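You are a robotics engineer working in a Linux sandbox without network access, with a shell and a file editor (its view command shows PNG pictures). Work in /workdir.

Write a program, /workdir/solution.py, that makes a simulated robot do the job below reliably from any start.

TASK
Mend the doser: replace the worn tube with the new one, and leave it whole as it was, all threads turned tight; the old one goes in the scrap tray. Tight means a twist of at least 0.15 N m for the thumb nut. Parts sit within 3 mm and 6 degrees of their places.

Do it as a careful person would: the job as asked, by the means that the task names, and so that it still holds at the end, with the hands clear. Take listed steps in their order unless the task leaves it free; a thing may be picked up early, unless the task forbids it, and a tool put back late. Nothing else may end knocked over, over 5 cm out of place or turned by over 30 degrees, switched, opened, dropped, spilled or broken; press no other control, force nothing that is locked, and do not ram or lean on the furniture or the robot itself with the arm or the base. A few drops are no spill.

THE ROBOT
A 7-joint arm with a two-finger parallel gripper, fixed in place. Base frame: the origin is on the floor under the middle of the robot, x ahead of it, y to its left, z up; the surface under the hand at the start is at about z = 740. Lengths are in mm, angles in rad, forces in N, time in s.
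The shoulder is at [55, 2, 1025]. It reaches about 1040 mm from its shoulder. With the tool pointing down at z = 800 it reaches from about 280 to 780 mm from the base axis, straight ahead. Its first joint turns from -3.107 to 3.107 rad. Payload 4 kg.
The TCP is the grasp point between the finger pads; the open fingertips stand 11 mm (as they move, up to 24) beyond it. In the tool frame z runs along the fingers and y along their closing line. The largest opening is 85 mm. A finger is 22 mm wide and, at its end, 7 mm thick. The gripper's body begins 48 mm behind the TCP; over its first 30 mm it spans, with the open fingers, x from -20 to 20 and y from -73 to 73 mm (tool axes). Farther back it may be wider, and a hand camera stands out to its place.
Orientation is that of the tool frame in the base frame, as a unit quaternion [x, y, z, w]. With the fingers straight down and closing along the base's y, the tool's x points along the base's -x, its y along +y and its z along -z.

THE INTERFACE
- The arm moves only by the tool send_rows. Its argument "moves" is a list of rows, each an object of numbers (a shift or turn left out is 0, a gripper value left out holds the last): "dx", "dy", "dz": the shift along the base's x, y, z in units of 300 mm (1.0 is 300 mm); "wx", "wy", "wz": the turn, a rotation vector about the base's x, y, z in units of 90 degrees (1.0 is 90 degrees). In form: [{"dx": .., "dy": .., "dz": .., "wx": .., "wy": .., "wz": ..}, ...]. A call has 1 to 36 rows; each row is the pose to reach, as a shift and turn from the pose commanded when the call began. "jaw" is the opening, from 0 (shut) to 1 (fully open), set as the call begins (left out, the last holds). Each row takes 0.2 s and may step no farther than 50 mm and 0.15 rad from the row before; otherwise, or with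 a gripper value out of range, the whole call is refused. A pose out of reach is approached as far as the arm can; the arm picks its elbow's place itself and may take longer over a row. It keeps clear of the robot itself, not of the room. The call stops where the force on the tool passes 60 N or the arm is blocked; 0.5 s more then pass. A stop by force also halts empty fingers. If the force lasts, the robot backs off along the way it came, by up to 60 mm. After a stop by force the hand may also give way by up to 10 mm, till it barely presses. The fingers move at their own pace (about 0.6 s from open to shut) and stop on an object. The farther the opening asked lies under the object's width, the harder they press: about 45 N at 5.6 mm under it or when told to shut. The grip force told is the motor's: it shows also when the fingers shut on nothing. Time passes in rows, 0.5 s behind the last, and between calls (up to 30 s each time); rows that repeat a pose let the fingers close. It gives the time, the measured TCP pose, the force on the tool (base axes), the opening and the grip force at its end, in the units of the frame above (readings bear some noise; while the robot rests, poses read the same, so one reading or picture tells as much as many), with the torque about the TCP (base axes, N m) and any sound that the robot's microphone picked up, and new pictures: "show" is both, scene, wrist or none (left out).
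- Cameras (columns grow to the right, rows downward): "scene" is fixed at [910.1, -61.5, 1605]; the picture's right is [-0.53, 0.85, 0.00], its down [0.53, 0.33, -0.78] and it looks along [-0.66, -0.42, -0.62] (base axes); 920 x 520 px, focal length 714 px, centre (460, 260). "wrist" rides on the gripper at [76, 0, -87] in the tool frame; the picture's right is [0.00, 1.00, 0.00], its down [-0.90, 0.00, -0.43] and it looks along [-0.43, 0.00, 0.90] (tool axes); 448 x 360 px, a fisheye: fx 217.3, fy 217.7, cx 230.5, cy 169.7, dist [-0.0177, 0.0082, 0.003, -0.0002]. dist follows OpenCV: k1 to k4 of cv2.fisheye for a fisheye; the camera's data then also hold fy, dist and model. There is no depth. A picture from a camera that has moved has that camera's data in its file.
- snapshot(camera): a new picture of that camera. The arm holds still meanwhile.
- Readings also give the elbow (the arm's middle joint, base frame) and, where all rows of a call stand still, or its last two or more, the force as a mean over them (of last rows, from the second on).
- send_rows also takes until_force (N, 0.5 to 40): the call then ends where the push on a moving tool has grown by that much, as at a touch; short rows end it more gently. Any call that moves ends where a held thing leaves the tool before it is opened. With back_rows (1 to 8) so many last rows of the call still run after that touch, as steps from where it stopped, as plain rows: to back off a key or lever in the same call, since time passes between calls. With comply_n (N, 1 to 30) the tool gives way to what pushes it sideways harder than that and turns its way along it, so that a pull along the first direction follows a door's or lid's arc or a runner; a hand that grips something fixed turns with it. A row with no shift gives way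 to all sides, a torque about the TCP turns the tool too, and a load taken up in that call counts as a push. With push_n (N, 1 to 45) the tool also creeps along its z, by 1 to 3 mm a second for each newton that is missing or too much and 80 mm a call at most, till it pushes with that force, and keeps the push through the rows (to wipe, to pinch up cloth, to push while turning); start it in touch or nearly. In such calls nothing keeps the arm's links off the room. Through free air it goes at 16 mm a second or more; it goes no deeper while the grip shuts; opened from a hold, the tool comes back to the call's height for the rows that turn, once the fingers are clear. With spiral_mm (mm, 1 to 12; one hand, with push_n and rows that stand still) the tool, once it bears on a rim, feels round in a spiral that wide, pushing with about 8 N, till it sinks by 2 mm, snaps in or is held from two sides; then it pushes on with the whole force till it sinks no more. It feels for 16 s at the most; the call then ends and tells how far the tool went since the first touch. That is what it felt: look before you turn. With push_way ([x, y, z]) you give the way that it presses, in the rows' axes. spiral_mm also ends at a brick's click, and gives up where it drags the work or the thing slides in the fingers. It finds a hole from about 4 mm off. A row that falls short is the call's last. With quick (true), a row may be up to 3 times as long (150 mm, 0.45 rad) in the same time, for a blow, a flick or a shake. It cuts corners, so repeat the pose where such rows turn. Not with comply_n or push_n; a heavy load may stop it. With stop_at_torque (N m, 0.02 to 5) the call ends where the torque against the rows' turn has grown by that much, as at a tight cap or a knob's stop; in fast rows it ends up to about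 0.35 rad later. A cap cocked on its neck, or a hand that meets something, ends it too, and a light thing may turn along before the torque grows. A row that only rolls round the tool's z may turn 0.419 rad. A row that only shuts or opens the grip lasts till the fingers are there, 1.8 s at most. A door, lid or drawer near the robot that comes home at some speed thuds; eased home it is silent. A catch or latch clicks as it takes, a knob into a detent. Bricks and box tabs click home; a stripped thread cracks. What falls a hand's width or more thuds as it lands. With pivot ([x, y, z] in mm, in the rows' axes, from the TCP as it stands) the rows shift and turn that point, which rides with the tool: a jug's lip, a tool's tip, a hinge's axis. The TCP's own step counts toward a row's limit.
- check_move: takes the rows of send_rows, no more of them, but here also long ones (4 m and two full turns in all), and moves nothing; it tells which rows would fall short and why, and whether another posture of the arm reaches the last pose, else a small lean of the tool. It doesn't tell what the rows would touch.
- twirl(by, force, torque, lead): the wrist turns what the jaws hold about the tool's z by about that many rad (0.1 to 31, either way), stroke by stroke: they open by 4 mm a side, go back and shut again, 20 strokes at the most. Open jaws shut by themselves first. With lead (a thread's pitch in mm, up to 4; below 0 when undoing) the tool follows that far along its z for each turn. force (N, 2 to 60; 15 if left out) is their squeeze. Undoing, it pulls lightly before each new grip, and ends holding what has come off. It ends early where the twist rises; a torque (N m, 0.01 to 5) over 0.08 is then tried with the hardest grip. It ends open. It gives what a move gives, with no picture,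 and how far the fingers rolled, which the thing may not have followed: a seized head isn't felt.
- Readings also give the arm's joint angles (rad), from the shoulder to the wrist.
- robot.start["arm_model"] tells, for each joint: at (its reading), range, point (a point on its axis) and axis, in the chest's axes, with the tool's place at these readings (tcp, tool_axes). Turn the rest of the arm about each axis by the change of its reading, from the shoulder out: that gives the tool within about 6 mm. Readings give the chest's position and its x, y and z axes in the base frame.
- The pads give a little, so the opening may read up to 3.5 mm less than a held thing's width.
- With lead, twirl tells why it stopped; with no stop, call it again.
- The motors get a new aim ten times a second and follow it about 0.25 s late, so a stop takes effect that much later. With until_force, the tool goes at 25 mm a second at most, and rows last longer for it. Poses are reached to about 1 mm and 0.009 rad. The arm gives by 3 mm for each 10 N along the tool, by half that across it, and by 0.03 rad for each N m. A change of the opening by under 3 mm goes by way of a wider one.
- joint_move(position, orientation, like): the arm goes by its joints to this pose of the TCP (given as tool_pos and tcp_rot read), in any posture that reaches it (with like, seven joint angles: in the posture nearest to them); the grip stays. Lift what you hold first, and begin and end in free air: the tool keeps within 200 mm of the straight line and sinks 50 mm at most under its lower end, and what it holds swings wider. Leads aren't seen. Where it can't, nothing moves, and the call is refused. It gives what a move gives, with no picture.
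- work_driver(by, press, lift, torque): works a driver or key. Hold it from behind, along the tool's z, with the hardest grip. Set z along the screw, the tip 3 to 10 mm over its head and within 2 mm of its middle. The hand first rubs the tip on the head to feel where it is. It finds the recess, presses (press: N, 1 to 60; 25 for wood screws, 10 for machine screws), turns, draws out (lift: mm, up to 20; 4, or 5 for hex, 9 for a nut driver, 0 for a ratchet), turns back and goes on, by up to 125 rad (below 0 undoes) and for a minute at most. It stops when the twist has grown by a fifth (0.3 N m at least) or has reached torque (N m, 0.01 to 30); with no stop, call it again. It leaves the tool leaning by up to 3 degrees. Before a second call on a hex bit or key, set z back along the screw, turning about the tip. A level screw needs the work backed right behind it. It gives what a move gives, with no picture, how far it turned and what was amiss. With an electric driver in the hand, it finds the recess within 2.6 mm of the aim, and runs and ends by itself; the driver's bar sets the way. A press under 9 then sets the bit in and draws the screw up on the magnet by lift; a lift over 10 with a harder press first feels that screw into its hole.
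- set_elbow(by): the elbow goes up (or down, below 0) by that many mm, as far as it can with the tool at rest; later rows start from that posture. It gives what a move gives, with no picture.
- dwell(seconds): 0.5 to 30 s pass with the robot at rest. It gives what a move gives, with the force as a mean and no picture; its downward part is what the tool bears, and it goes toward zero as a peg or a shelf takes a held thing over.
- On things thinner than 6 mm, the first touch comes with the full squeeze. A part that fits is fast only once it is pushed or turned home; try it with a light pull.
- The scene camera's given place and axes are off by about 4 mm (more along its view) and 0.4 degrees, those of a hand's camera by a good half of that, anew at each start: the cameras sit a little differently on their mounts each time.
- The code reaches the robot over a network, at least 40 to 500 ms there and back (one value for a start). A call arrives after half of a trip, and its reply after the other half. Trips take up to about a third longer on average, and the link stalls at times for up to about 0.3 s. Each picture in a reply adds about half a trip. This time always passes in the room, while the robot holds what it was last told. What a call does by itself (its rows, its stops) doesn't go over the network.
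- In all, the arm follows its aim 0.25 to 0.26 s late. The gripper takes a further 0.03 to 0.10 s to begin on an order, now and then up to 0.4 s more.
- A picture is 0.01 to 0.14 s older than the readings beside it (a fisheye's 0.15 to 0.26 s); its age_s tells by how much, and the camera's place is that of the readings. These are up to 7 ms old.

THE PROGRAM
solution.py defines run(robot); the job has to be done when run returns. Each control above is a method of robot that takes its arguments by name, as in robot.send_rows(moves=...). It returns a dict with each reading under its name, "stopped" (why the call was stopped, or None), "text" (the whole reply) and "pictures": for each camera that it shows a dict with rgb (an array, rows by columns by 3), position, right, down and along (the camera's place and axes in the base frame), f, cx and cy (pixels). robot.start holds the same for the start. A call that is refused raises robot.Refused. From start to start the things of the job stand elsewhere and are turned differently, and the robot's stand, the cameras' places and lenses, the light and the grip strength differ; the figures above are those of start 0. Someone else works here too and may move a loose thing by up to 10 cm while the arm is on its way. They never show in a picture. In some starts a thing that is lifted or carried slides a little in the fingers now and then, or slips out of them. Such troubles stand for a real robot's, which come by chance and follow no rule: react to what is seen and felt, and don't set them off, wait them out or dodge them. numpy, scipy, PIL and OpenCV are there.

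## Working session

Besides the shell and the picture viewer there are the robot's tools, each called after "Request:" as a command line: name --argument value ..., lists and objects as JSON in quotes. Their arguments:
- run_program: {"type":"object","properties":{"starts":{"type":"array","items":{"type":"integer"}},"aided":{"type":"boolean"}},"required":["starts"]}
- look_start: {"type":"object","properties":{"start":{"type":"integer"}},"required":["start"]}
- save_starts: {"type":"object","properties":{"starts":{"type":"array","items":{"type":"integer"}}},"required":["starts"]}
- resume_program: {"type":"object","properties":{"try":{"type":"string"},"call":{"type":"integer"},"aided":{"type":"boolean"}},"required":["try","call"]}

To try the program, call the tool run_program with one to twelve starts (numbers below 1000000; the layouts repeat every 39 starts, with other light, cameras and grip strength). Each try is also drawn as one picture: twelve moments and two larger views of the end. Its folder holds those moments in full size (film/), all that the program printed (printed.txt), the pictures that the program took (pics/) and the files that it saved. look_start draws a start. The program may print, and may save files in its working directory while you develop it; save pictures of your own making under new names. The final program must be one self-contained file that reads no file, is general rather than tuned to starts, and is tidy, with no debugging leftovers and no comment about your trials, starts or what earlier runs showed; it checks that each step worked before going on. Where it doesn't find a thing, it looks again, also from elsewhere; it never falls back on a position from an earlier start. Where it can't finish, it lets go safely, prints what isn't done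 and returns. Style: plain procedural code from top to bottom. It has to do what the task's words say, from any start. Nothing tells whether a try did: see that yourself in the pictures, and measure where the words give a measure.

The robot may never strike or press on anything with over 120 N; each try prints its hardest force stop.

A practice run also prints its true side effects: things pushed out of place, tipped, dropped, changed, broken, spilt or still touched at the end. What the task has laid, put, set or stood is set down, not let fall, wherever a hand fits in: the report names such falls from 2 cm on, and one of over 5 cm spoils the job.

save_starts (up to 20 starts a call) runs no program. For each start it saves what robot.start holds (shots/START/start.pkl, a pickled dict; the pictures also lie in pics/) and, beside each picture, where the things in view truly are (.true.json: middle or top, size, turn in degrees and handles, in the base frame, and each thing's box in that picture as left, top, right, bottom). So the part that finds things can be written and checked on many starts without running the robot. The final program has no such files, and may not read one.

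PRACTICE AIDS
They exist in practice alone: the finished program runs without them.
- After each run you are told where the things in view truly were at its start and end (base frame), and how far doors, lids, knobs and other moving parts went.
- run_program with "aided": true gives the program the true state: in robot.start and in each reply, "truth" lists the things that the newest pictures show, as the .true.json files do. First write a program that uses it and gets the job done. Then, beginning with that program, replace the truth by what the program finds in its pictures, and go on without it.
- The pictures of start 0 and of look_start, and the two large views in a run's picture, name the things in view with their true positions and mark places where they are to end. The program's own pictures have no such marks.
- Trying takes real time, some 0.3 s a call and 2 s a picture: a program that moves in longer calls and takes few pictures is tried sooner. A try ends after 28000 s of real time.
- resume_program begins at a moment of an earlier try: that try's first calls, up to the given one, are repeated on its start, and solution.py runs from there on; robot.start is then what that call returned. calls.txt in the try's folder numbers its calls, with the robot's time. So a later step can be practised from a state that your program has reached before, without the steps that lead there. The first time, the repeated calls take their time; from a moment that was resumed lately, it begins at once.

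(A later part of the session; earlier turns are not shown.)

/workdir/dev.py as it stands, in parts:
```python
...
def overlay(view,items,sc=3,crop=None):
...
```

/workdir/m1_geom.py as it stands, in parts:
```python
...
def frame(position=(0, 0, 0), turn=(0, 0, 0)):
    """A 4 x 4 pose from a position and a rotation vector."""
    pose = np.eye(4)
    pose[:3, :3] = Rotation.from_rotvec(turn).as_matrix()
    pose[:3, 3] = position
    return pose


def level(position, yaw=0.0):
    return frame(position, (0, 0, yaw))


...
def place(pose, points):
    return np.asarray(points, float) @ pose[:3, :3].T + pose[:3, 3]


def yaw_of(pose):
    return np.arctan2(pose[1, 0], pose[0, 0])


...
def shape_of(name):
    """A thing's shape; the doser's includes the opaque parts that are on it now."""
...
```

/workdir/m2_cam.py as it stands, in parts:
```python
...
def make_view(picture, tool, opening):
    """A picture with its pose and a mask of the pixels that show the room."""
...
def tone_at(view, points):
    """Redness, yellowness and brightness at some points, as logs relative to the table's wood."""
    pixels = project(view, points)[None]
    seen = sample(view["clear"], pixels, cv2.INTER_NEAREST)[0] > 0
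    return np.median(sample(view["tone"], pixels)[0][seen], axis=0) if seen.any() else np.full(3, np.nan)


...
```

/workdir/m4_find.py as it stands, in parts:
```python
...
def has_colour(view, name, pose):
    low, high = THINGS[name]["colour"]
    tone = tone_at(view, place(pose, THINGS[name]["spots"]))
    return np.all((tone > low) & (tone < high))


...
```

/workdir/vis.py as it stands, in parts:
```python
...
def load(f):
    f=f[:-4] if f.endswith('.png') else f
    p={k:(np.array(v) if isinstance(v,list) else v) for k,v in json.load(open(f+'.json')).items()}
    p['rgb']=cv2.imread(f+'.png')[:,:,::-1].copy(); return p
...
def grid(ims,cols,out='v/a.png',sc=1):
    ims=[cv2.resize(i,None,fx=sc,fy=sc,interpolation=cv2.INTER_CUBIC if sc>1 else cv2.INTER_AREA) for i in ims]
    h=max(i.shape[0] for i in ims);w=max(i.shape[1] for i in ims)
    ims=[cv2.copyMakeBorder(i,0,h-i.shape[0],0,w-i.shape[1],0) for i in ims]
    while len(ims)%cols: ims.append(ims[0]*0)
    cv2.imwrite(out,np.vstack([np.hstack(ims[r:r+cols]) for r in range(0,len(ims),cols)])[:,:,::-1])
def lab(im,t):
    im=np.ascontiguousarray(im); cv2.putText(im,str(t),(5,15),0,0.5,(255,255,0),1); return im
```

```bash
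cd /workdir && cat base.py e6.py | head -150; ls runs; ls runs/006_start0 | head -20; tail -20 runs/006_start0/calls.txt | cut -c1-220
```

```text
import numpy as np, cv2, pickle
from scipy.spatial.transform import Rotation as Rot
S={}
def note(r):
    S['r']=r; S['p']=np.array(r['tool_pos'],float); S['R']=Rot.from_quat(r['tcp_rot']).as_matrix()
    return r
def down(yaw):
    c,s=np.cos(yaw),np.sin(yaw)
    return np.array([[c,s,0],[s,-c,0],[0,0,-1.]])
def yaw_of(R): return np.arctan2(R[1,0],R[0,0])
def wrap(a): return (a+np.pi)%(2*np.pi)-np.pi
def row(d,w=(0,0,0)):
    return dict(dx=d[0]/300,dy=d[1]/300,dz=d[2]/300,wx=w[0]/(np.pi/2),wy=w[1]/(np.pi/2),wz=w[2]/(np.pi/2))
def go(p=None,R=None,step=45,hold=0,**kw):
    robot=S['robot']
    p=S['p'] if p is None else np.array(p,float); R=S['R'] if R is None else R
    d=p-S['p']; w=Rot.from_matrix(R@S['R'].T).as_rotvec()
    n=int(max(1,np.ceil(np.linalg.norm(d)/step),np.ceil(np.linalg.norm(w)/0.14)))
    n=min(n,36-hold)
    rows=[row(d*k/n,w*k/n) for k in range(1,n+1)]
    return note(robot.send_rows(moves=rows+rows[-1:]*hold,**kw))
def jaw(mm,**kw):
    return note(S['robot'].send_rows(moves=[row((0,0,0))],jaw=mm/85,**kw))
LOG=open('log.txt','w')
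def log(*a,**k): print(*a,file=LOG,flush=True,**k)
def show(tag,full=False):
    r=S['r']
    log(tag,'t',r['t'],'p',r['tool_pos'],'yaw %.1f'%np.degrees(yaw_of(S['R'])),'z',S['R'][:2,2].round(3),'F',r.get('mean force',r['contact_force']),'T',r['torque'],'w',r['gripper_width'],'g',r['grasp_force'],'q7',r['joint angles'][6],'stop',(r['stopped'] or '')[:150].replace("the force on the tool changed by as much as was asked; the commanded pose now lies on the row's line, as far along as the tool got",'force'))
    if full:
        L=[l for l in r['text'].split('\n') if l.split(':')[0] not in ('t','tool_pos','tcp_rot','contact_force','torque','gripper_width','grasp_force','joint angles','elbow','chest position','chest axes','mean force') and not l.startswith(('joints allow','stopped'))]
        if L: log('   ',L)
def truth(r,name): return [x for x in r['truth'] if x['name']==name]
def tr(names=('thumb nut','pump cover','roller','rotor','worn tube','new tube','doser')):
    r=S['robot'].snapshot(camera='wrist')
    log('   TRUTH',[(x['name'],x['centre'],x['yaw'],x['tilt']) for x in r['truth'] if x['name'] in names])
    return r
def settle(p,R,n=4,v=False):
    go(p,R)
    for k in range(n):
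        e=np.array(p)-S['p']; w=Rot.from_matrix(R@S['R'].T).as_rotvec()
        if v: print('  err',e.round(2),w.round(4))
        if np.linalg.norm(e)<0.2 and np.linalg.norm(w)<0.003: break
        go(p,R)
def dz(d,step=45,**kw):
    n=int(max(1,np.ceil(abs(d)/step)))
    return note(S['robot'].send_rows(moves=[row((0,0,d*k/n)) for k in range(1,n+1)],**kw))
c=np.array([55.,-653.6,0]); a=np.radians(152.8)
ex=np.array([np.cos(a),np.sin(a),0]); ey=np.array([-np.sin(a),np.cos(a),0]); up=np.array([0,0,1.])
def run(robot):
    import time, json
    S['robot']=robot; note(robot.start); log(time.time())
    C=[S['p'].copy(),S['R'].copy()]
    O=np.array([60.,0,1024.7])
    az=lambda p: np.arctan2(p[1],p[0]-60)
    def lean(p,yaw):
        u=np.array([np.cos(az(p)),np.sin(az(p)),0])
        for t in np.radians(np.arange(0,60,0.25)):
            R=Rot.from_rotvec(np.cross(u,up)*t).as_matrix()@down(yaw)
            if np.linalg.norm(p-309.5*R[:,2]-O)<722: return R
    shots=[]
    def snap(tag,cam='wrist'):
        r=robot.snapshot(camera=cam); shots.append(dict(tag=tag,pic=r['pictures'][cam],p=S['p'],R=S['R'],truth=r['truth'],w=S['r']['gripper_width'],q=S['r']['joint angles'],elbow=S['r']['elbow']))
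    def mv(p,yaw,tag,hold=2,step=45,**kw):
        p=np.array(p,float); y0=yaw_of(C[1]); q=S['r']['joint angles'][6]
        rel0=q+wrap(y0-az(C[0])-q)
        dy=wrap(yaw-az(p))-rel0+wrap(az(p)-az(C[0]))
        n=int(max(1,np.ceil(np.linalg.norm(p-C[0])/step),np.ceil((abs(dy)+2*np.arccos(min(1,lean(p,yaw)[:,2]@C[1][:,2])))/0.13)))
        poses=[(C[0]+(p-C[0])*k/n,y0+dy*k/n) for k in range(1,n+1)]
        poses=[(x,lean(x,y)) for x,y in poses]; poses+=poses[-1:]*hold
        while poses:
            part,poses=poses[:36],poses[36:]
            note(robot.send_rows(moves=[row(x-C[0],Rot.from_matrix(R@C[1].T).as_rotvec()) for x,R in part],**kw)); C[:]=part[-1]
        log(tag,(S['p']-p).round(1),(1000*Rot.from_matrix(S['R']@C[1].T).as_rotvec()).round().astype(int),'q3 %.2f q7 %.2f'%(S['r']['joint angles'][2],S['r']['joint angles'][6]),'ez',int(S['r']['elbow'][2]),S['r']['stopped'] or '')
    c=np.array(truth(robot.start,'rotor')[0]['centre']); a=np.radians(truth(robot.start,'rotor')[0]['yaw']); c[2]=0
    A=az(c); r=min(560,np.hypot(c[0]-60,c[1])); s=np.array([60+r*np.cos(A),r*np.sin(A),1040])
    sg=np.sign(S['r']['joint angles'][6])
    note(robot.send_rows(moves=[row(up*(1100-S['p'][2])*k/3) for k in (1,2,3)])); C[0][2]=1100
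    if abs(S['r']['joint angles'][2])>0.3:
        R=down(az(C[0])+sg*1.75)
        try:
            note(robot.joint_move(position=list(C[0]),orientation=list(Rot.from_matrix(R).as_quat()),like=[az(C[0]),0.2,0,1.5,0,1.45,sg*1.75])); C[1]=R
            log('jm',S['r']['t'],S['r']['joint angles'],S['p']-C[0])
        except robot.Refused as e: log('refused',e)
    for k in (1,0,-1):
        mv(s,A+sg*k*1.75,'survey'); snap('survey')
    snap('scene','scene')
    for k in (-1,0,1):
        mv(c+up*875,A+sg*k*1.75,'doser'); snap('doser')
    mv(c+up*875,A+sg*1.75,'zero'); snap('doser2')
    mv(c+up*862,A+sg*1.75,'dn',step=5); mv(c+up*858,A+sg*1.75,'uf',step=1,hold=0,until_force=5)
    mv(c+up*940,A+sg*0.8,'doser'); snap('doser')
    n=truth(robot.start,'new tube')[0]; t=np.array(n['centre']); b=np.radians(n['yaw']);t[2]=0
    t=t-37*np.array([-np.sin(b),np.cos(b),0])
    if abs(wrap(b-az(t)))>np.pi/2: b+=np.pi
    A=az(t); r=min(700,np.hypot(t[0]-60,t[1])); s=np.array([60+r*np.cos(A),r*np.sin(A),0])
    mv(s+up*875,b,'tube'); snap('tube')
    mv(t+up*860,b,'tube'); mv(t+up*815,b,'tube',step=20); snap('tube'); snap('scene','scene')
    pickle.dump(dict(start=robot.start,shots=shots),open('shots.pkl','wb'))
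    log(time.time(),S['r']['t'])
003_start0
004_start0
005_start0
006_start0
007_start0
007_start1
007_start27
007_start6
008_start44
012_start122
012_start17
012_start20
012_start23
012_start37
012_start47
012_start53
012_start61
012_start71
012_start72
012_start89
012_start9
calls.txt
film
film.png
log.txt
pics
printed.txt
solution.py
147 609.5 s send_rows
148 612.0 s send_rows
149 613.7 s send_rows
150 614.1 s snapshot
151 617.0 s send_rows
152 618.5 s send_rows
153 618.9 s snapshot
154 620.6 s send_rows
155 621.1 s snapshot
156 622.9 s send_rows
157 624.6 s send_rows
158 627.5 s send_rows
159 627.9 s snapshot
160 631.5 s send_rows
161 631.9 s snapshot
162 635.5 s send_rows
163 638.9 s send_rows
164 639.3 s snapshot
165 640.0 s snapshot
166 640.6 s snapshot
```

```bash
cd /workdir && cat vis.py t9.py; python3 -c "
import pickle,json
s=pickle.load(open('shots/0/start.pkl','rb'))
print(s.keys()); print(s['arm_model'])
print(open('shots/0/pics/000_scene.true.json').read()[:3500])
"; ls shots/0/pics
```

```text
import numpy as np, cv2, json
def load(f):
    f=f[:-4] if f.endswith('.png') else f
    p={k:(np.array(v) if isinstance(v,list) else v) for k,v in json.load(open(f+'.json')).items()}
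    p['rgb']=cv2.imread(f+'.png')[:,:,::-1].copy(); return p
def proj(p,X):
    v=(X-p['position'])@np.array([p['right'],p['down'],p['along']]).T
    if p.get('model')=='fisheye':
        r=np.hypot(v[...,0],v[...,1])+1e-9; t=np.arctan2(r,v[...,2]); k=p['dist']
        s=t*(1+k[0]*t**2+k[1]*t**4+k[2]*t**6+k[3]*t**8)/r
    else: s=1/v[...,2]
    return np.stack([p['cx']+p['f']*s*v[...,0],p['cy']+p.get('fy',p['f'])*s*v[...,1]],-1)
def ortho(p,c,a,z,xr,yr,s=4,grid=10):
    xs=np.arange(xr[0],xr[1],1/s); ys=np.arange(yr[1],yr[0],-1/s)
    X,Y=np.meshgrid(xs,ys)
    W=np.stack([c[0]+X*np.cos(a)-Y*np.sin(a),c[1]+X*np.sin(a)+Y*np.cos(a),X*0+z],-1)
    uv=proj(p,W).astype(np.float32)
    im=cv2.remap(p['rgb'][:,:,::-1].copy(),uv[...,0],uv[...,1],cv2.INTER_CUBIC)
    im=(255*(im/255.)**0.6).astype(np.uint8)
    if grid:
        for x in range(int(np.ceil(xr[0]/grid))*grid,xr[1],grid):
            for y in range(int(np.ceil(yr[0]/grid))*grid,yr[1],grid):
                cv2.circle(im,(int((x-xr[0])*s),int((yr[1]-y)*s)),1,(0,255,0) if x%50 or y%50 else (0,0,255),-1)
    return im
import pickle,glob
def data(pat='runs/012_*'):
    return {int(d.split('start')[-1]):pickle.load(open(d+'/shots.pkl','rb')) for d in sorted(glob.glob(pat))}
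def grid(ims,cols,out='v/a.png',sc=1):
    ims=[cv2.resize(i,None,fx=sc,fy=sc,interpolation=cv2.INTER_CUBIC if sc>1 else cv2.INTER_AREA) for i in ims]
    h=max(i.shape[0] for i in ims);w=max(i.shape[1] for i in ims)
    ims=[cv2.copyMakeBorder(i,0,h-i.shape[0],0,w-i.shape[1],0) for i in ims]
    while len(ims)%cols: ims.append(ims[0]*0)
    cv2.imwrite(out,np.vstack([np.hstack(ims[r:r+cols]) for r in range(0,len(ims),cols)])[:,:,::-1])
def lab(im,t):
    im=np.ascontiguousarray(im); cv2.putText(im,str(t),(5,15),0,0.5,(255,255,0),1); return im
from dev import *
D=data(); ims=[]; E=[]
for s,d in D.items():
    state['mount']=np.zeros(6); state['poses']={}
    L=d['start']['truth']; g=true_pose(L,'doser')
    vs=[V(d['shots'][k]) for k in (0,1,2,4,5,6)]
    f=[search(v,'doser',g[:3,3]+(20,20,0),60) for v in vs[2::-1]]
    shape=shape_of('doser')
    p,_=fit(vs,shape,[x for x in f if x is not None][0],(5,5,0,0,0,.1),(10,8,6,4,3,2,2),True)
    sh=[fit([v],shape,p,(.1,.1,0,0,0,0),(2,))[1] for v in vs]
    e=[]
    for k in(4,5,6,8):
        v=V(d['shots'][k]); q,_=confirm([v],'doser',p); e.append([*((q-p)[:3,3]@v['tool'][:3,:2]),np.degrees(wrap(yaw_of(q)-yaw_of(p)))])
    E+=e
    print(s,[x is not None for x in f],(p-g)[:2,3].round(1),np.round(sh,2))
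    state['poses']={'doser':p,'new tube':true_pose(L,'new tube')}; map_table(vs)
    im=np.dstack([np.clip(state['room']*2+60*(state['room']>0),0,255)]*3).astype(np.uint8); im=cv2.resize(im,None,fx=2,fy=2,interpolation=0)
    px=lambda x:tuple(np.round((np.array(x[:2])-p[:2,3])/3+161).astype(int))
    for n in ('cover','first nut','second nut','first roller','second roller','new tube'):
        try: x=free_spot(n)
        except RuntimeError as e: print(e); continue
        state['poses'][n]=level(x); cv2.circle(im,px(x),int(footprint(n,np.eye(4))[1]/3),(0,255,0) if n!='new tube' else (0,200,255),1)
    for x in L+d['shots'][1]['truth']+d['shots'][0]['truth']:
        if x['name'] in('pump barrel','pump spring'): cv2.circle(im,px(x['centre']),int(x['size'][0]/6),(255,0,0),1)
    ims.append(lab(im,s))
print(np.mean(E,0),np.std(E,0))
grid(ims,6)
dict_keys(['stopped', 'text', 't', 'tool_pos', 'tcp_rot', 'contact_force', 'torque', 'gripper_width', 'grasp_force', 'joint angles', 'elbow', 'chest position', 'chest axes', 'pictures', 'arm_model'])
{'at': [-1.93313, 0.1974, 0.03491, 1.50552, -0.00681, 1.43833, -1.17286], 'range': [[-3.05433, 3.05433], [-2.19911, 2.19911], [-3.05433, 3.05433], [0.03491, 2.53073], [-3.05433, 3.05433], [-2.04204, 2.04204], [-3.05433, 3.05433]], 'point': [[60.0, 0.0, -128.4], [55.0, 1.9, 0.0], [34.4, -34.4, 206.3], [25.6, -75.5, 412.5], [-48.5, -268.4, 385.1], [-89.0, -365.3, 371.1], [-88.9, -365.4, 203.7]], 'axis': [[0.0, 0.0, 1.0], [0.9351, -0.3545, 0.0], [0.0695, 0.1834, -0.9806], [0.9223, -0.3863, -0.0069], [0.3838, 0.914, 0.1317], [0.922, -0.3871, -0.0002], [0.0003, 0.0003, 1.0]], 'slides': [False, False, False, False, False, False, False], 'tcp': [-88.9, -365.5, 61.6], 'tool_axes': [[-1.0, -0.0004, 0.0003], [-0.0004, 1.0, -0.0003], [-0.0003, -0.0003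, -1.0]]}
{"time_s": 0.0, "things": [{"name": "doser", "centre": [59.0, -646.0, 784.0], "size": [150.0, 135.0, 88.0], "yaw": 153.0, "tilt": 0, "foot_top_z": [740.0, 828.0], "box": [384, 230, 489, 311]}, {"name": "new tube", "centre": [-149.0, -622.0, 754.0], "size": [98.0, 116.0, 23.0], "yaw": -167.0, "tilt": 0, "foot_top_z": [743.0, 766.0], "box": [475, 209, 534, 245]}, {"name": "rotor", "centre": [55.0, -654.0, 800.0], "size": [56.0, 14.0, 20.0], "yaw": 153.0, "tilt": 0, "foot_top_z": [790.0, 810.0], "box": [421, 244, 449, 263]}, {"name": "pump cover", "centre": [55.0, -654.0, 826.0], "size": [146.0, 92.0, 24.0], "yaw": 153.0, "tilt": 0, "foot_top_z": [814.0, 838.0], "box": [392, 222, 478, 272]}, {"name": "roller", "centre": [74.0, -663.0, 802.0], "size": [25.0, 25.0, 19.0], "yaw": 153.0, "tilt": 0, "foot_top_z": [793.0, 812.0], "box": [417, 247, 430, 262]}, {"name": "roller", "centre": [36.0, -644.0, 802.0], "size": [25.0, 25.0, 19.0], "yaw": 153.0, "tilt": 0, "foot_top_z": [793.0, 812.0], "box": [437, 240, 450, 254]}, {"name": "thumb nut", "centre": [108.0, -681.0, 827.0], "size": [25.0, 25.0, 18.0], "yaw": 153.0, "tilt": 0, "foot_top_z": [818.0, 836.0], "box": [396, 243, 411, 257]}, {"name": "thumb nut", "centre": [2.0, -626.0, 827.0], "size": [25.0, 25.0, 18.0], "yaw": 153.0, "tilt": 0, "foot_top_z": [818.0, 836.0], "box": [455, 223, 469, 236]}, {"name": "worn tube", "centre": [63.0, -638.0, 800.0], "size": [98.0, 116.0, 23.0], "yaw": 153.0, "tilt": 0, "foot_top_z": [789.0, 812.0], "box": [413, 242, 475, 284]}, {"name": "scrap", "top": [351.0, -653.0, 744.0], "size": [144.0, 184.0], "yaw": 178.0}, {"name": "pump barrel", "centre": [0.0, -310.0, 791.0], "size": [48.0, 48.0, 102.0], "yaw": -173.0, "tilt": 0, "foot_top_z": [740.0, 842.0], "box": [608, 277, 639, 333]},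 {"name": "pump spring", "centre": [-200.0, -350.0, 758.0], "size": [25.0, 24.0, 36.0], "yaw": -168.0, "tilt": 0, "foot_top_z": [740.0, 776.0], "box": [631, 241, 646, 263]}, {"name": "blue spares tray", "centre": [-149.0, -621.0, 744.0], "size": [140.0, 170.0, 8.0], "yaw": -167.0, "tilt": 0, "foot_top_z": [740.0, 748.0], "box": [461, 202, 550, 255]}]}
000_scene.json
000_scene.png
000_scene.true.json
000_wrist.json
000_wrist.png
000_wrist.true.json
```

View /workdir/start0/pics/000_scene.png

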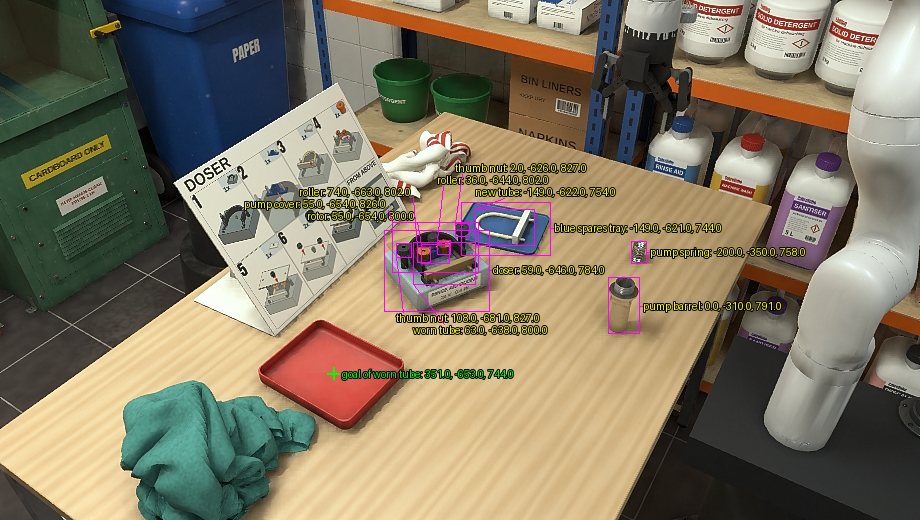

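```bash
cd /workdir && ls runs/006_start0/pics | grep png | tr '\n' ' '; cat mont.py; cut -c1-200 runs/006_start0/log.txt | grep -v TRUTH | head -70; cat runs/006_start0/pics/$(ls runs/006_start0/pics | grep wrist.json | tail -3 | head -1)
```

```text
050_wrist.png 054_wrist.png 058_wrist.png 060_wrist.png 063_wrist.png 075_wrist.png 078_wrist.png 080_wrist.png 083_wrist.png 086_wrist.png 089_wrist.png 094_wrist.png 097_wrist.png 099_wrist.png 103_wrist.png 105_wrist.png 109_wrist.png 110_wrist.png 111_scene.png 115_wrist.png 119_wrist.png 121_wrist.png 123_scene.png 126_wrist.png 129_wrist.png 131_wrist.png 135_wrist.png 139_wrist.png 141_wrist.png 143_scene.png 146_wrist.png 149_wrist.png 151_wrist.png 153_wrist.png 155_wrist.png 158_wrist.png 163_wrist.png 168_wrist.png 171_wrist.png 173_wrist.png 177_wrist.png 179_wrist.png 182_wrist.png 183_wrist.png 184_scene.png import sys,cv2,numpy as np
# mont.py out cols scale files...
out,cols,sc=sys.argv[1],int(sys.argv[2]),float(sys.argv[3])
ims=[]
for f in sys.argv[4:]:
    im=cv2.resize(cv2.imread(f),None,fx=sc,fy=sc,interpolation=cv2.INTER_CUBIC if sc>1 else cv2.INTER_AREA)
    cv2.putText(im,f.split('/')[-1][:-4],(5,18),0,0.6,(0,255,255),1); ims.append(im)
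h=max(i.shape[0] for i in ims);w=max(i.shape[1] for i in ims)
ims=[cv2.copyMakeBorder(i,0,h-i.shape[0],0,w-i.shape[1],0) for i in ims]
while len(ims)%cols: ims.append(ims[0]*0)
cv2.imwrite(out,np.vstack([np.hstack(ims[r:r+cols]) for r in range(0,len(ims),cols)]))
lift t 247.7 p [0.5, -626.4, 891.4] yaw 82.5 z [0.006 0.002] F [-0.2, -0.8, -0.7] T [-0.01, 0.03, -0.01] w 24.8 g 45.2 q7 2.943 stop 
put t 260.2 p [220.2, -479.7, 771.6] yaw -117.0 z [ 0.004 -0.002] F [0.8, 0.4, 0.7] T [0.0, -0.01, 0.0] w 24.8 g 45.5 q7 -0.468 stop stopped in row 8: force
open t 261.6 p [220.2, -479.7, 771.5] yaw -117.0 z [ 0.004 -0.002] F [-0.18, -0.19, -0.32] T [0.0, -0.02, -0.02] w 39.7 g 0.1 q7 -0.468 stop 
at nut t 270.5 p [108.6, -681.9, 846.9] yaw -117.0 z [-0.004 -0.005] F [0.5, 0.1, -0.2] T [-0.06, 0.02, 0.01] w 39.7 g 0.1 q7 -0.401 stop 
twirl t 333.2 p [108.2, -680.2, 849.4] yaw 73.0 z [ 0.014 -0.005] F [-0.07, 0.07, -0.06] T [-0.03, 0.01, 0.0] w 37.4 g 0.2 q7 2.705 stop 
    ['fingers rolled: -12.741', 'strokes: 5']
twirl t 403.4 p [108.2, -681.3, 852.3] yaw 73.5 z [-0.001  0.004] F [0.02, 0.27, 0.25] T [0.0, 0.02, -0.02] w 37.4 g 0.1 q7 2.71 stop 
    ['fingers rolled: -12.566', 'strokes: 5']
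twirl t 470.9 p [108.3, -681.6, 860.2] yaw 73.7 z [ 0.    -0.007] F [1.0, 0.8, -0.6] T [-0.01, -0.01, 0.01] w 24.9 g 45.2 q7 2.707 stop it has come off its thread and is still held
    ['fingers rolled: -12.566', 'strokes: 5']
lift t 472.1 p [107.8, -680.1, 889.8] yaw 73.6 z [ 0.001 -0.004] F [-1.0, -0.6, -0.5] T [0.01, 0.03, 0.0] w 24.9 g 44.2 q7 2.714 stop 
put t 483.9 p [271.2, -480.9, 770.9] yaw -117.2 z [-0.001  0.002] F [-0.4, 0.1, 1.7] T [0.01, 0.01, 0.02] w 24.9 g 44.6 q7 -0.604 stop stopped in row 9: force
open t 485.3 p [271.2, -481.0, 770.8] yaw -117.2 z [-0.001  0.002] F [-0.14, 0.04, 0.12] T [0.0, 0.03, 0.03] w 39.6 g 0.0 q7 -0.604 stop 
knob t 495.2 p [54.4, -653.3, 846.4] yaw -117.6 z [ 0.001 -0.002] F [0.02, 0.08, 0.1] T [0.01, -0.07, 0.0] w 20.2 g 44.9 q7 -0.304 stop 
lift t 497.8 p [54.7, -653.2, 865.4] yaw -117.6 z [-0.002 -0.001] F [-0.3, 0.0, -0.6] T [0.0, 0.01, 0.01] w 20.2 g 44.6 q7 -0.311 stop 
weigh t 502.7 p [54.4, -653.2, 895.7] yaw -117.6 z [-0.002 -0.001] F [0.05, 0.05, -0.6] T [0.02, 0.02, 0.0] w 20.2 g 44.7 q7 -0.321 stop 
put t 509.7 p [-88.7, -449.8, 772.4] yaw -117.1 z [0.001 0.003] F [-0.9, -0.9, 0.3] T [0.01, 0.01, 0.0] w 20.2 g 45.1 q7 0.176 stop stopped in row 9: force
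open t 511.1 p [-88.8, -449.9, 772.5] yaw -117.1 z [0.001 0.003] F [0.22, 0.08, 0.01] T [-0.04, -0.01, -0.01] w 40.2 g 0.1 q7 0.176 stop 
roller down t 542.6 p [37.4, -643.2, 824.1] yaw 152.5 z [ 0.001 -0.002] F [-1.0, 0.0, 0.4] T [0.0, 0.0, 0.02] w 30.8 g 0.0 q7 -1.682 stop 
grip t 545.1 p [35.6, -644.3, 829.6] yaw 152.5 z [ 0.001 -0.002] F [-0.12, -0.1, 0.08] T [0.02, 0.0, 0.01] w 24.8 g 44.9 q7 -1.686 stop 
lift t 548.1 p [36.1, -644.5, 855.2] yaw 152.5 z [ 0.001 -0.004] F [0.3, 0.3, 0.5] T [0.02, 0.0, 0.0] w 24.8 g 44.9 q7 -1.7 stop 
put t 558.1 p [218.5, -420.2, 776.8] yaw 152.5 z [-0.003  0.005] F [0.2, -0.7, -0.3] T [0.01, 0.02, -0.04] w 24.8 g 44.8 q7 -1.789 stop stopped in row 9: force
open t 559.5 p [218.5, -420.2, 776.8] yaw 152.5 z [-0.003  0.005] F [-0.06, -0.4, 0.18] T [-0.01, -0.01, 0.0] w 30.9 g 0.2 q7 -1.789 stop 
roller down t 572.0 p [74.5, -663.8, 825.7] yaw 152.7 z [-0.002 -0.001] F [0.1, -0.8, 0.5] T [0.04, -0.03, -0.01] w 30.9 g 0.2 q7 -1.778 stop 
grip t 574.5 p [74.0, -662.6, 828.3] yaw 152.7 z [-0.002 -0.001] F [0.07, 0.12, -0.46] T [-0.03, 0.04, 0.02] w 24.7 g 44.5 q7 -1.777 stop 
lift t 577.5 p [74.1, -661.6, 854.5] yaw 152.6 z [-0.002 -0.001] F [0.4, 0.1, -0.3] T [0.03, 0.03, 0.01] w 24.7 g 44.9 q7 -1.789 stop 
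put t 588.8 p [271.4, -418.1, 775.5] yaw 152.6 z [-0.004  0.001] F [0.6, 1.0, 1.2] T [0.02, 0.0, -0.01] w 24.7 g 44.8 q7 -1.911 stop stopped in row 9: force
open t 590.2 p [271.4, -418.2, 775.6] yaw 152.6 z [0.005 0.005] F [0.01, 0.16, -0.06] T [0.03, 0.01, -0.01] w 30.5 g 0.1 q7 -1.902 stop 
bridge t 600.6 p [82.1, -601.7, 822.3] yaw 152.7 z [ 0.004 -0.007] F [-0.76, -1.09, 0.14] T [-0.06, 0.03, -0.03] w 11.7 g 45.0 q7 -1.676 stop 
lift t 602.9 p [82.2, -601.5, 826.5] yaw 152.8 z [ 0.004 -0.007] F [-1.0, -3.2, -0.8] T [-0.09, 0.05, 0.0] w 11.7 g 44.8 q7 -1.677 stop 
lift t 604.4 p [82.5, -601.8, 832.8] yaw 152.7 z [ 0.005 -0.003] F [0.8, 0.2, -0.1] T [-0.03, -0.03, -0.01] w 11.7 g 44.6 q7 -1.682 stop 
lift t 606.0 p [81.9, -600.9, 838.9] yaw 152.7 z [ 0.005 -0.005] F [-0.2, -0.1, 0.3] T [0.02, 0.04, -0.01] w 11.7 g 44.6 q7 -1.684 stop 
lift t 607.5 p [82.4, -601.4, 845.1] yaw 152.7 z [ 0.005 -0.005] F [-0.2, 0.0, -0.1] T [0.03, -0.04, -0.03] w 11.7 g 44.9 q7 -1.689 stop 
put t 617.0 p [347.4, -619.9, 776.7] yaw 177.9 z [ 0.002 -0.004] F [0.8, 0.3, 0.1] T [-0.02, -0.03, -0.01] w 11.7 g 44.8 q7 -1.799 stop stopped in row 9: force
open t 618.5 p [347.3, -619.9, 776.7] yaw 178.1 z [ 0.002 -0.004] F [-0.19, 0.0, 0.29] T [0.04, -0.02, -0.02] w 30.7 g 0.1 q7 -1.799 stop 
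{"position": [132.9, -672.0, 936.3], "right": [-0.4556, -0.8902, -0.0023], "down": [-0.8047, 0.4108, 0.4286], "along": [-0.3805, 0.1971, -0.9036], "f": 217.3, "cx": 230.5, "cy": 169.7, "fy": 217.7, "dist": [-0.0177, 0.0082, 0.003, -0.0002], "model": "fisheye", "age_s": 0.223}
```

```bash
cd /workdir && P=runs/006_start0/pics; python3 mont.py v/a.png 4 1 $P/{086,089,099,103,115,119,121,126,129,131,153,155,168,171,173,177}_wrist.png
```

```text
(no output)
```

View /workdir/v/a.png

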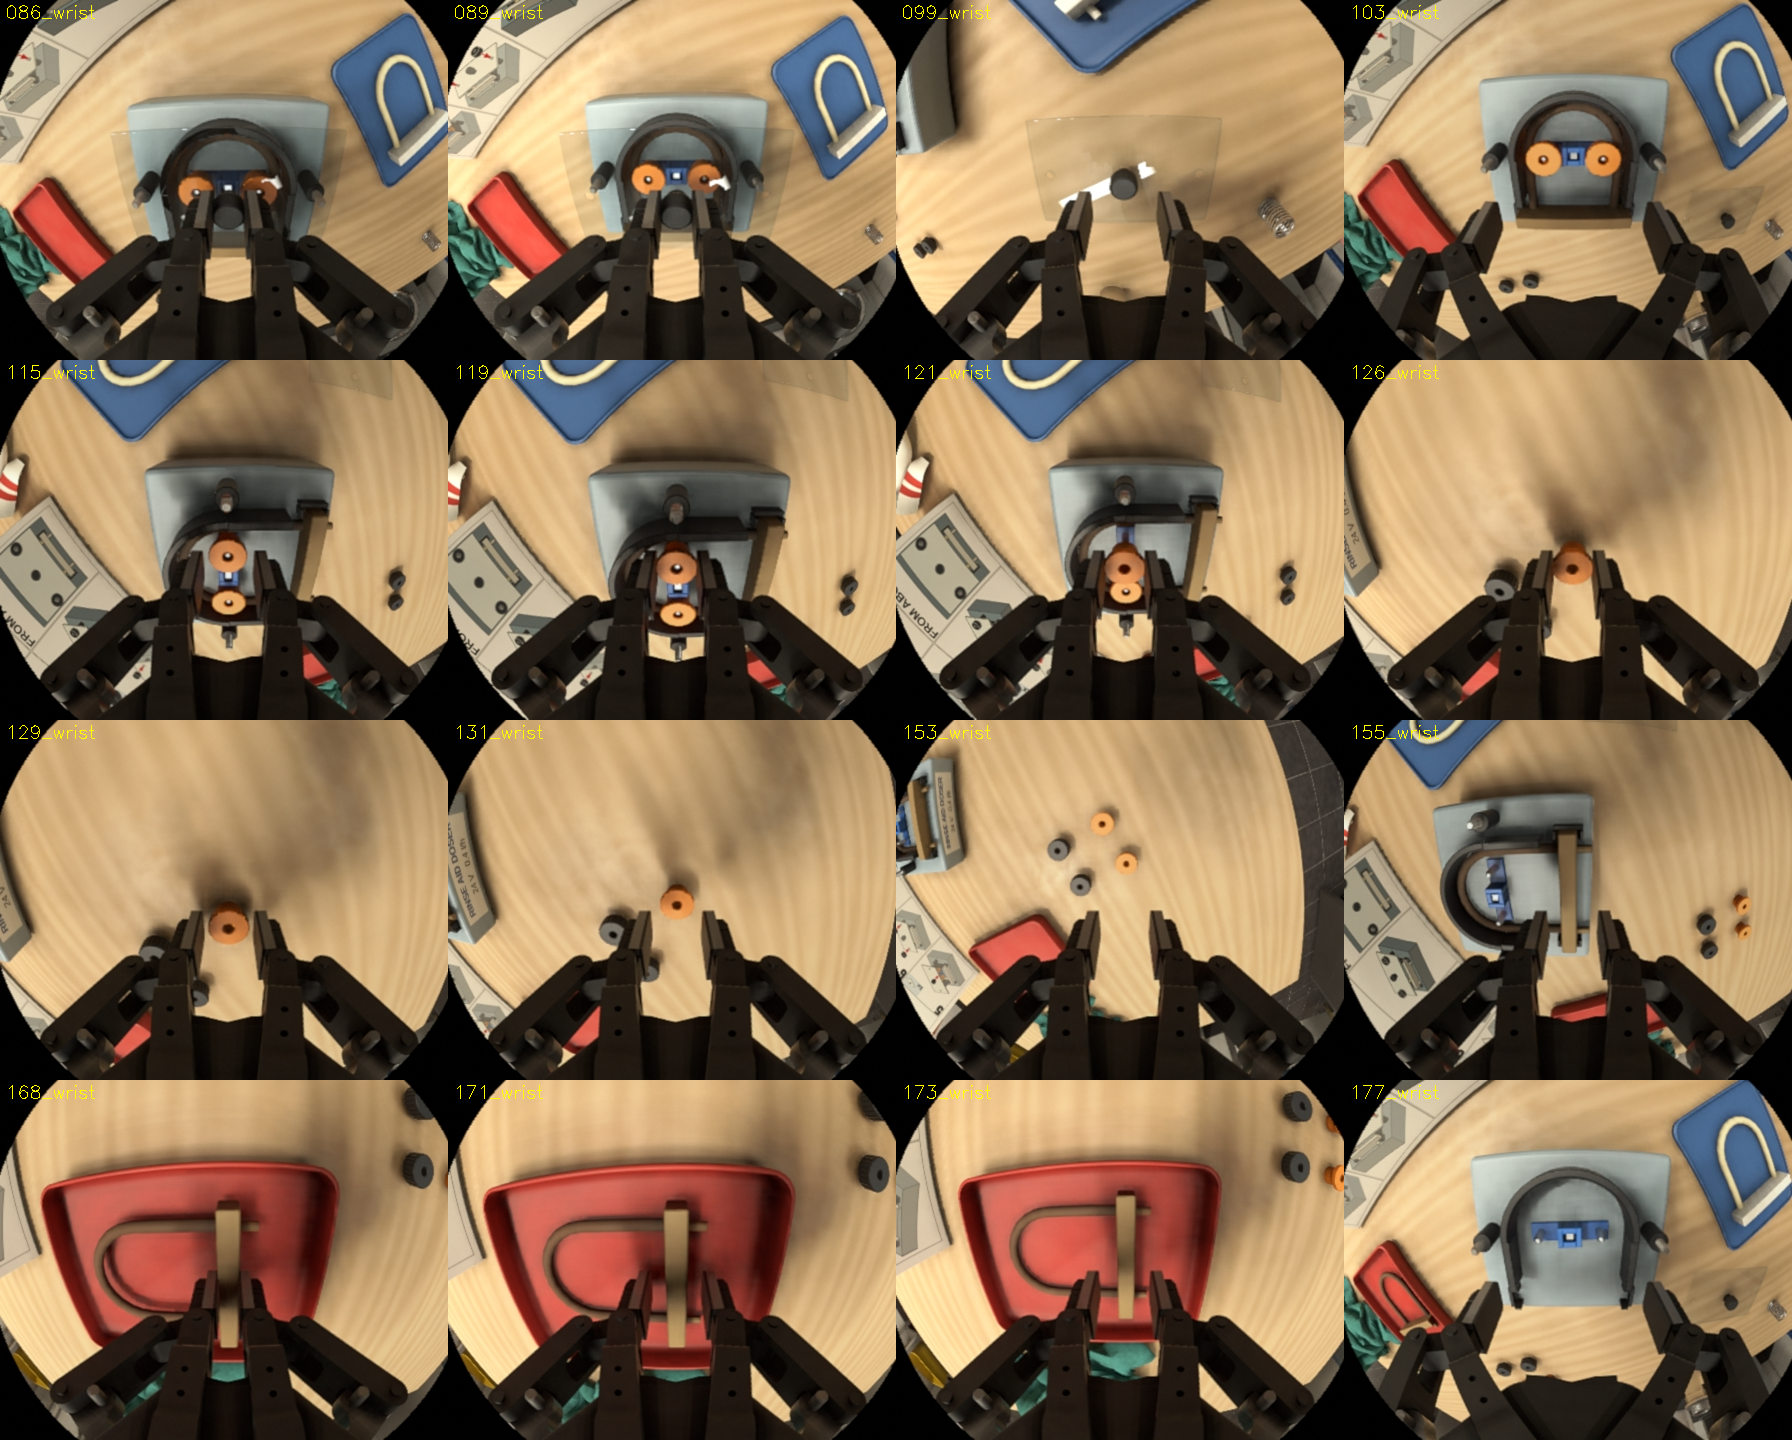

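```bash
cd /workdir && P=runs/006_start0/pics; python3 mont.py v/a.png 6 0.6 $P/{050,054,058,060,063,075,078,080,083,094,097,105,109,110,135,139,141,146,149,151,158,163,179,182}_wrist.png; ls $P | grep true | head -3
```

```text
(no output)
```

View /workdir/v/a.png

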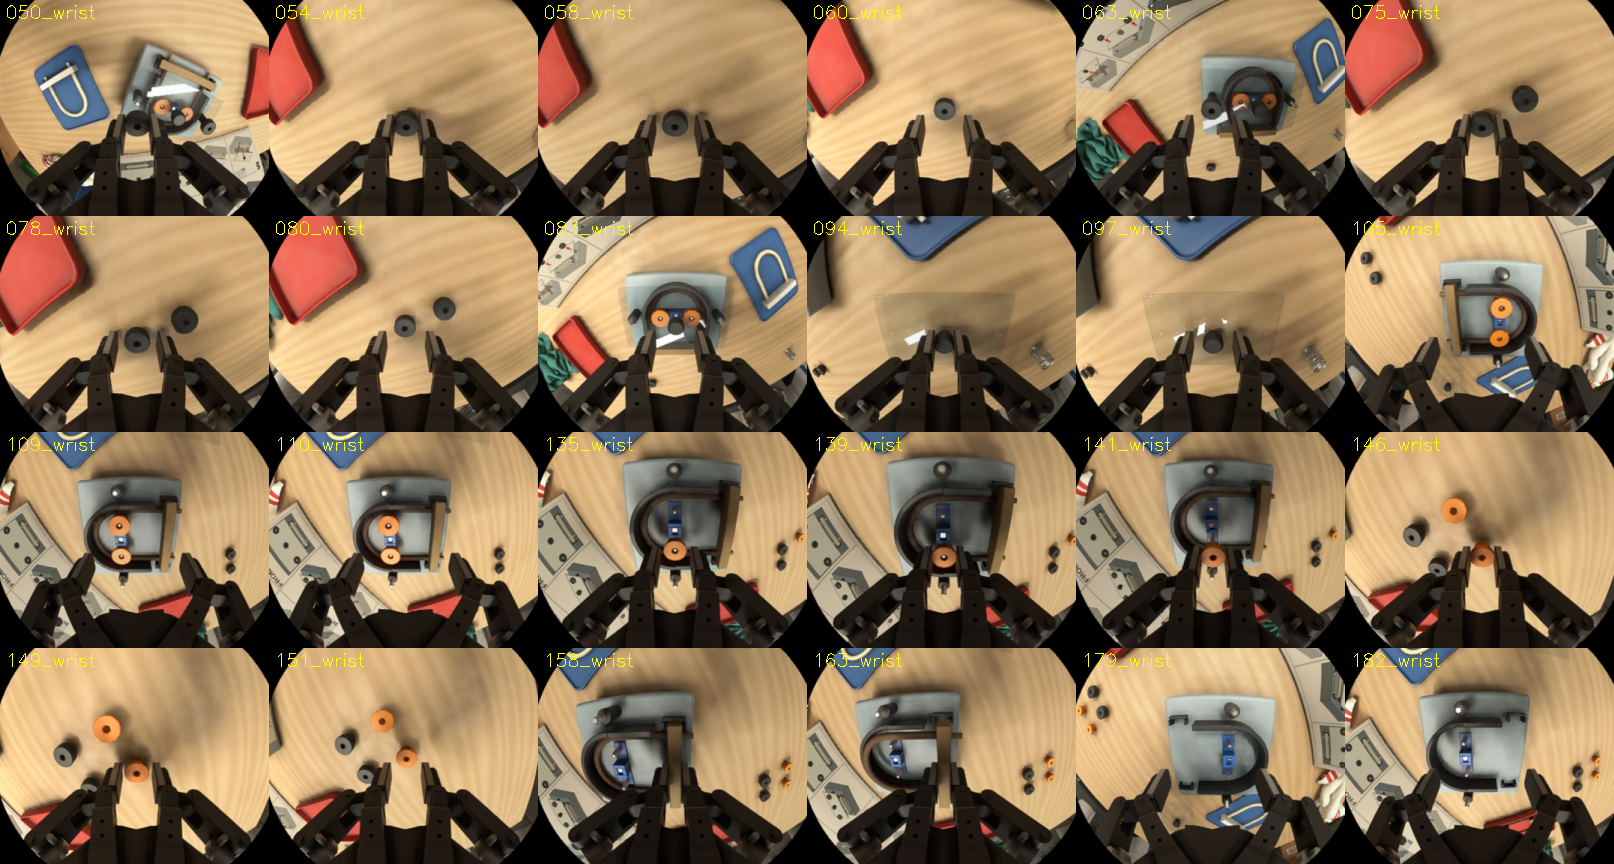

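```bash
cd /workdir && cat > t10.py <<'E'
from dev import *
s=pickle.load(open('shots/0/start.pkl','rb'))
T0=frame(s['tool_pos'],Rotation.from_quat(s['tcp_rot']).as_rotvec())
def cam(p):
    C=np.eye(4);C[:3]=np.column_stack([p[k] for k in("right","down","along","position")]);return C
M=np.linalg.inv(T0)@cam(s['pictures']['wrist'])
def W(n,w):
    p=load('runs/006_start0/pics/%03d_wrist'%n); return make_view(p,cam(p)@np.linalg.inv(M),w)
g=level((55,-653.6,740),np.radians(152.8))
state['fitted']={'first roller','second roller','worn tube'}
vs=[W(n,w) for n,w in((103,85),(105,85),(109,85),(115,31))]
p,sh=fit(vs,shape_of('doser'),g,(5,5,0,0,0,.1),(10,8,6,4,3,2,2),True)
print(state['mount'],p[:3,3],sh)
if __name__=='__main__':
  ims=[]
  for n,w,name,held in [(50,25,'first nut',1),(54,25,'first nut',1),(58,40,'first nut',0),(60,40,'first nut',0),(89,20,'cover',1),(94,20,'cover',1),(97,40,'cover',0),(99,40,'cover',0),
    (121,25,'first roller',1),(126,25,'first roller',1),(129,31,'first roller',0),(131,31,'first roller',0),(163,12,'worn tube',1),(168,12,'worn tube',1),(171,31,'worn tube',0),(173,31,'worn tube',0)]:
    v=W(n,w); t=v['tool']; yaw=yaw_of(t)+(np.pi/2 if name=='cover' else 0)
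    z=t[2,3]-{'n':31,'c':32.4,'r':36.7,'t':32.3}[THINGS[name]['kind'][0]] if held else 744 if 'tube' in name else 740
    g=level((*t[:2,3],z),yaw)
    q,sh=fit([v],shape_of(name),g,(3,3,0,0,0,0 if name in ROUND else .05) if not (held and 'tube' in name) else (3,2,2,.05,.05,.05),(6,4,3,2,2))
    d=np.linalg.inv(g)@q
    print(n,name,round(sh,2),d[:3,3].round(1),np.degrees(Rotation.from_matrix(d[:3,:3]).as_rotvec()).round(1),tone_at(v,place(q,THINGS[name]['spots'])).round(2),has_colour(v,name,q))
    ims.append(lab(overlay(v,[(shape_of(name),q)],5 if name in ROUND else 2,(480,360)),n))
  grid(ims,4)
E
python3 t10.py
```

```text
[ 1.08289761 -0.29388817 -1.29951038 -0.00294691  0.00159826  0.00453907] [  55.54088206 -653.09989599  740.        ] 0.7094430992736077
50 first nut 0.78 [-0.1 -0.6  0. ] [ 0.  0. -0.] [-0.13 -0.23 -1.26] True
54 first nut 0.88 [-0.1 -0.3  0. ] [0. 0. 0.] [-0.17 -0.25 -1.  ] True
58 first nut 0.8 [-0.5 -0.1  0. ] [ 0.  0. -0.] [-0.17 -0.26 -0.9 ] True
60 first nut 0.99 [-0.3 -0.6  0. ] [0. 0. 0.] [-0.17 -0.26 -0.63] True
89 cover 0.75 [-0.5  0.9  0. ] [0.  0.  0.4] [-0.14 -0.23 -0.94] True
94 cover 0.85 [-0.4  1.   0. ] [0.  0.  0.4] [-0.16 -0.25 -0.95] True
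97 cover 0.84 [-0.5  0.9  0. ] [0.  0.  0.4] [-0.17 -0.26 -0.83] True
99 cover 0.89 [0.2 0.5 0. ] [0.  0.  0.4] [-0.16 -0.25 -0.62] True
121 first roller 0.57 [-1.9 -0.1  0. ] [ 0.  0. -0.] [ 0.23  0.11 -0.27] True
126 first roller 0.57 [-1.3 -0.3  0. ] [0. 0. 0.] [ 0.28  0.21 -0.45] True
129 first roller 0.77 [-1.4 -0.3  0. ] [0. 0. 0.] [ 0.28  0.24 -0.38] True
131 first roller 0.84 [-2.2 -0.6  0. ] [ 0.  0. -0.] [ 0.27  0.29 -0.18] True
163 worn tube 0.7 [-0.5  0.2 -0.6] [ 2.  -0.1  0.2] [ 0.    0.05 -0.68] True
168 worn tube 0.73 [ 0.6 -0.6  1.3] [-0.1 -2.1  0.2] [ 0.03  0.06 -0.36] True
171 worn tube 0.7 [-0.5 -0.1  0. ] [ 0.   0.  -0.3] [ 0.02  0.06 -0.32] True
173 worn tube 0.63 [ 0.6 -1.   0. ] [ 0.   0.  -0.3] [ 0.02  0.08 -0.37] True
```

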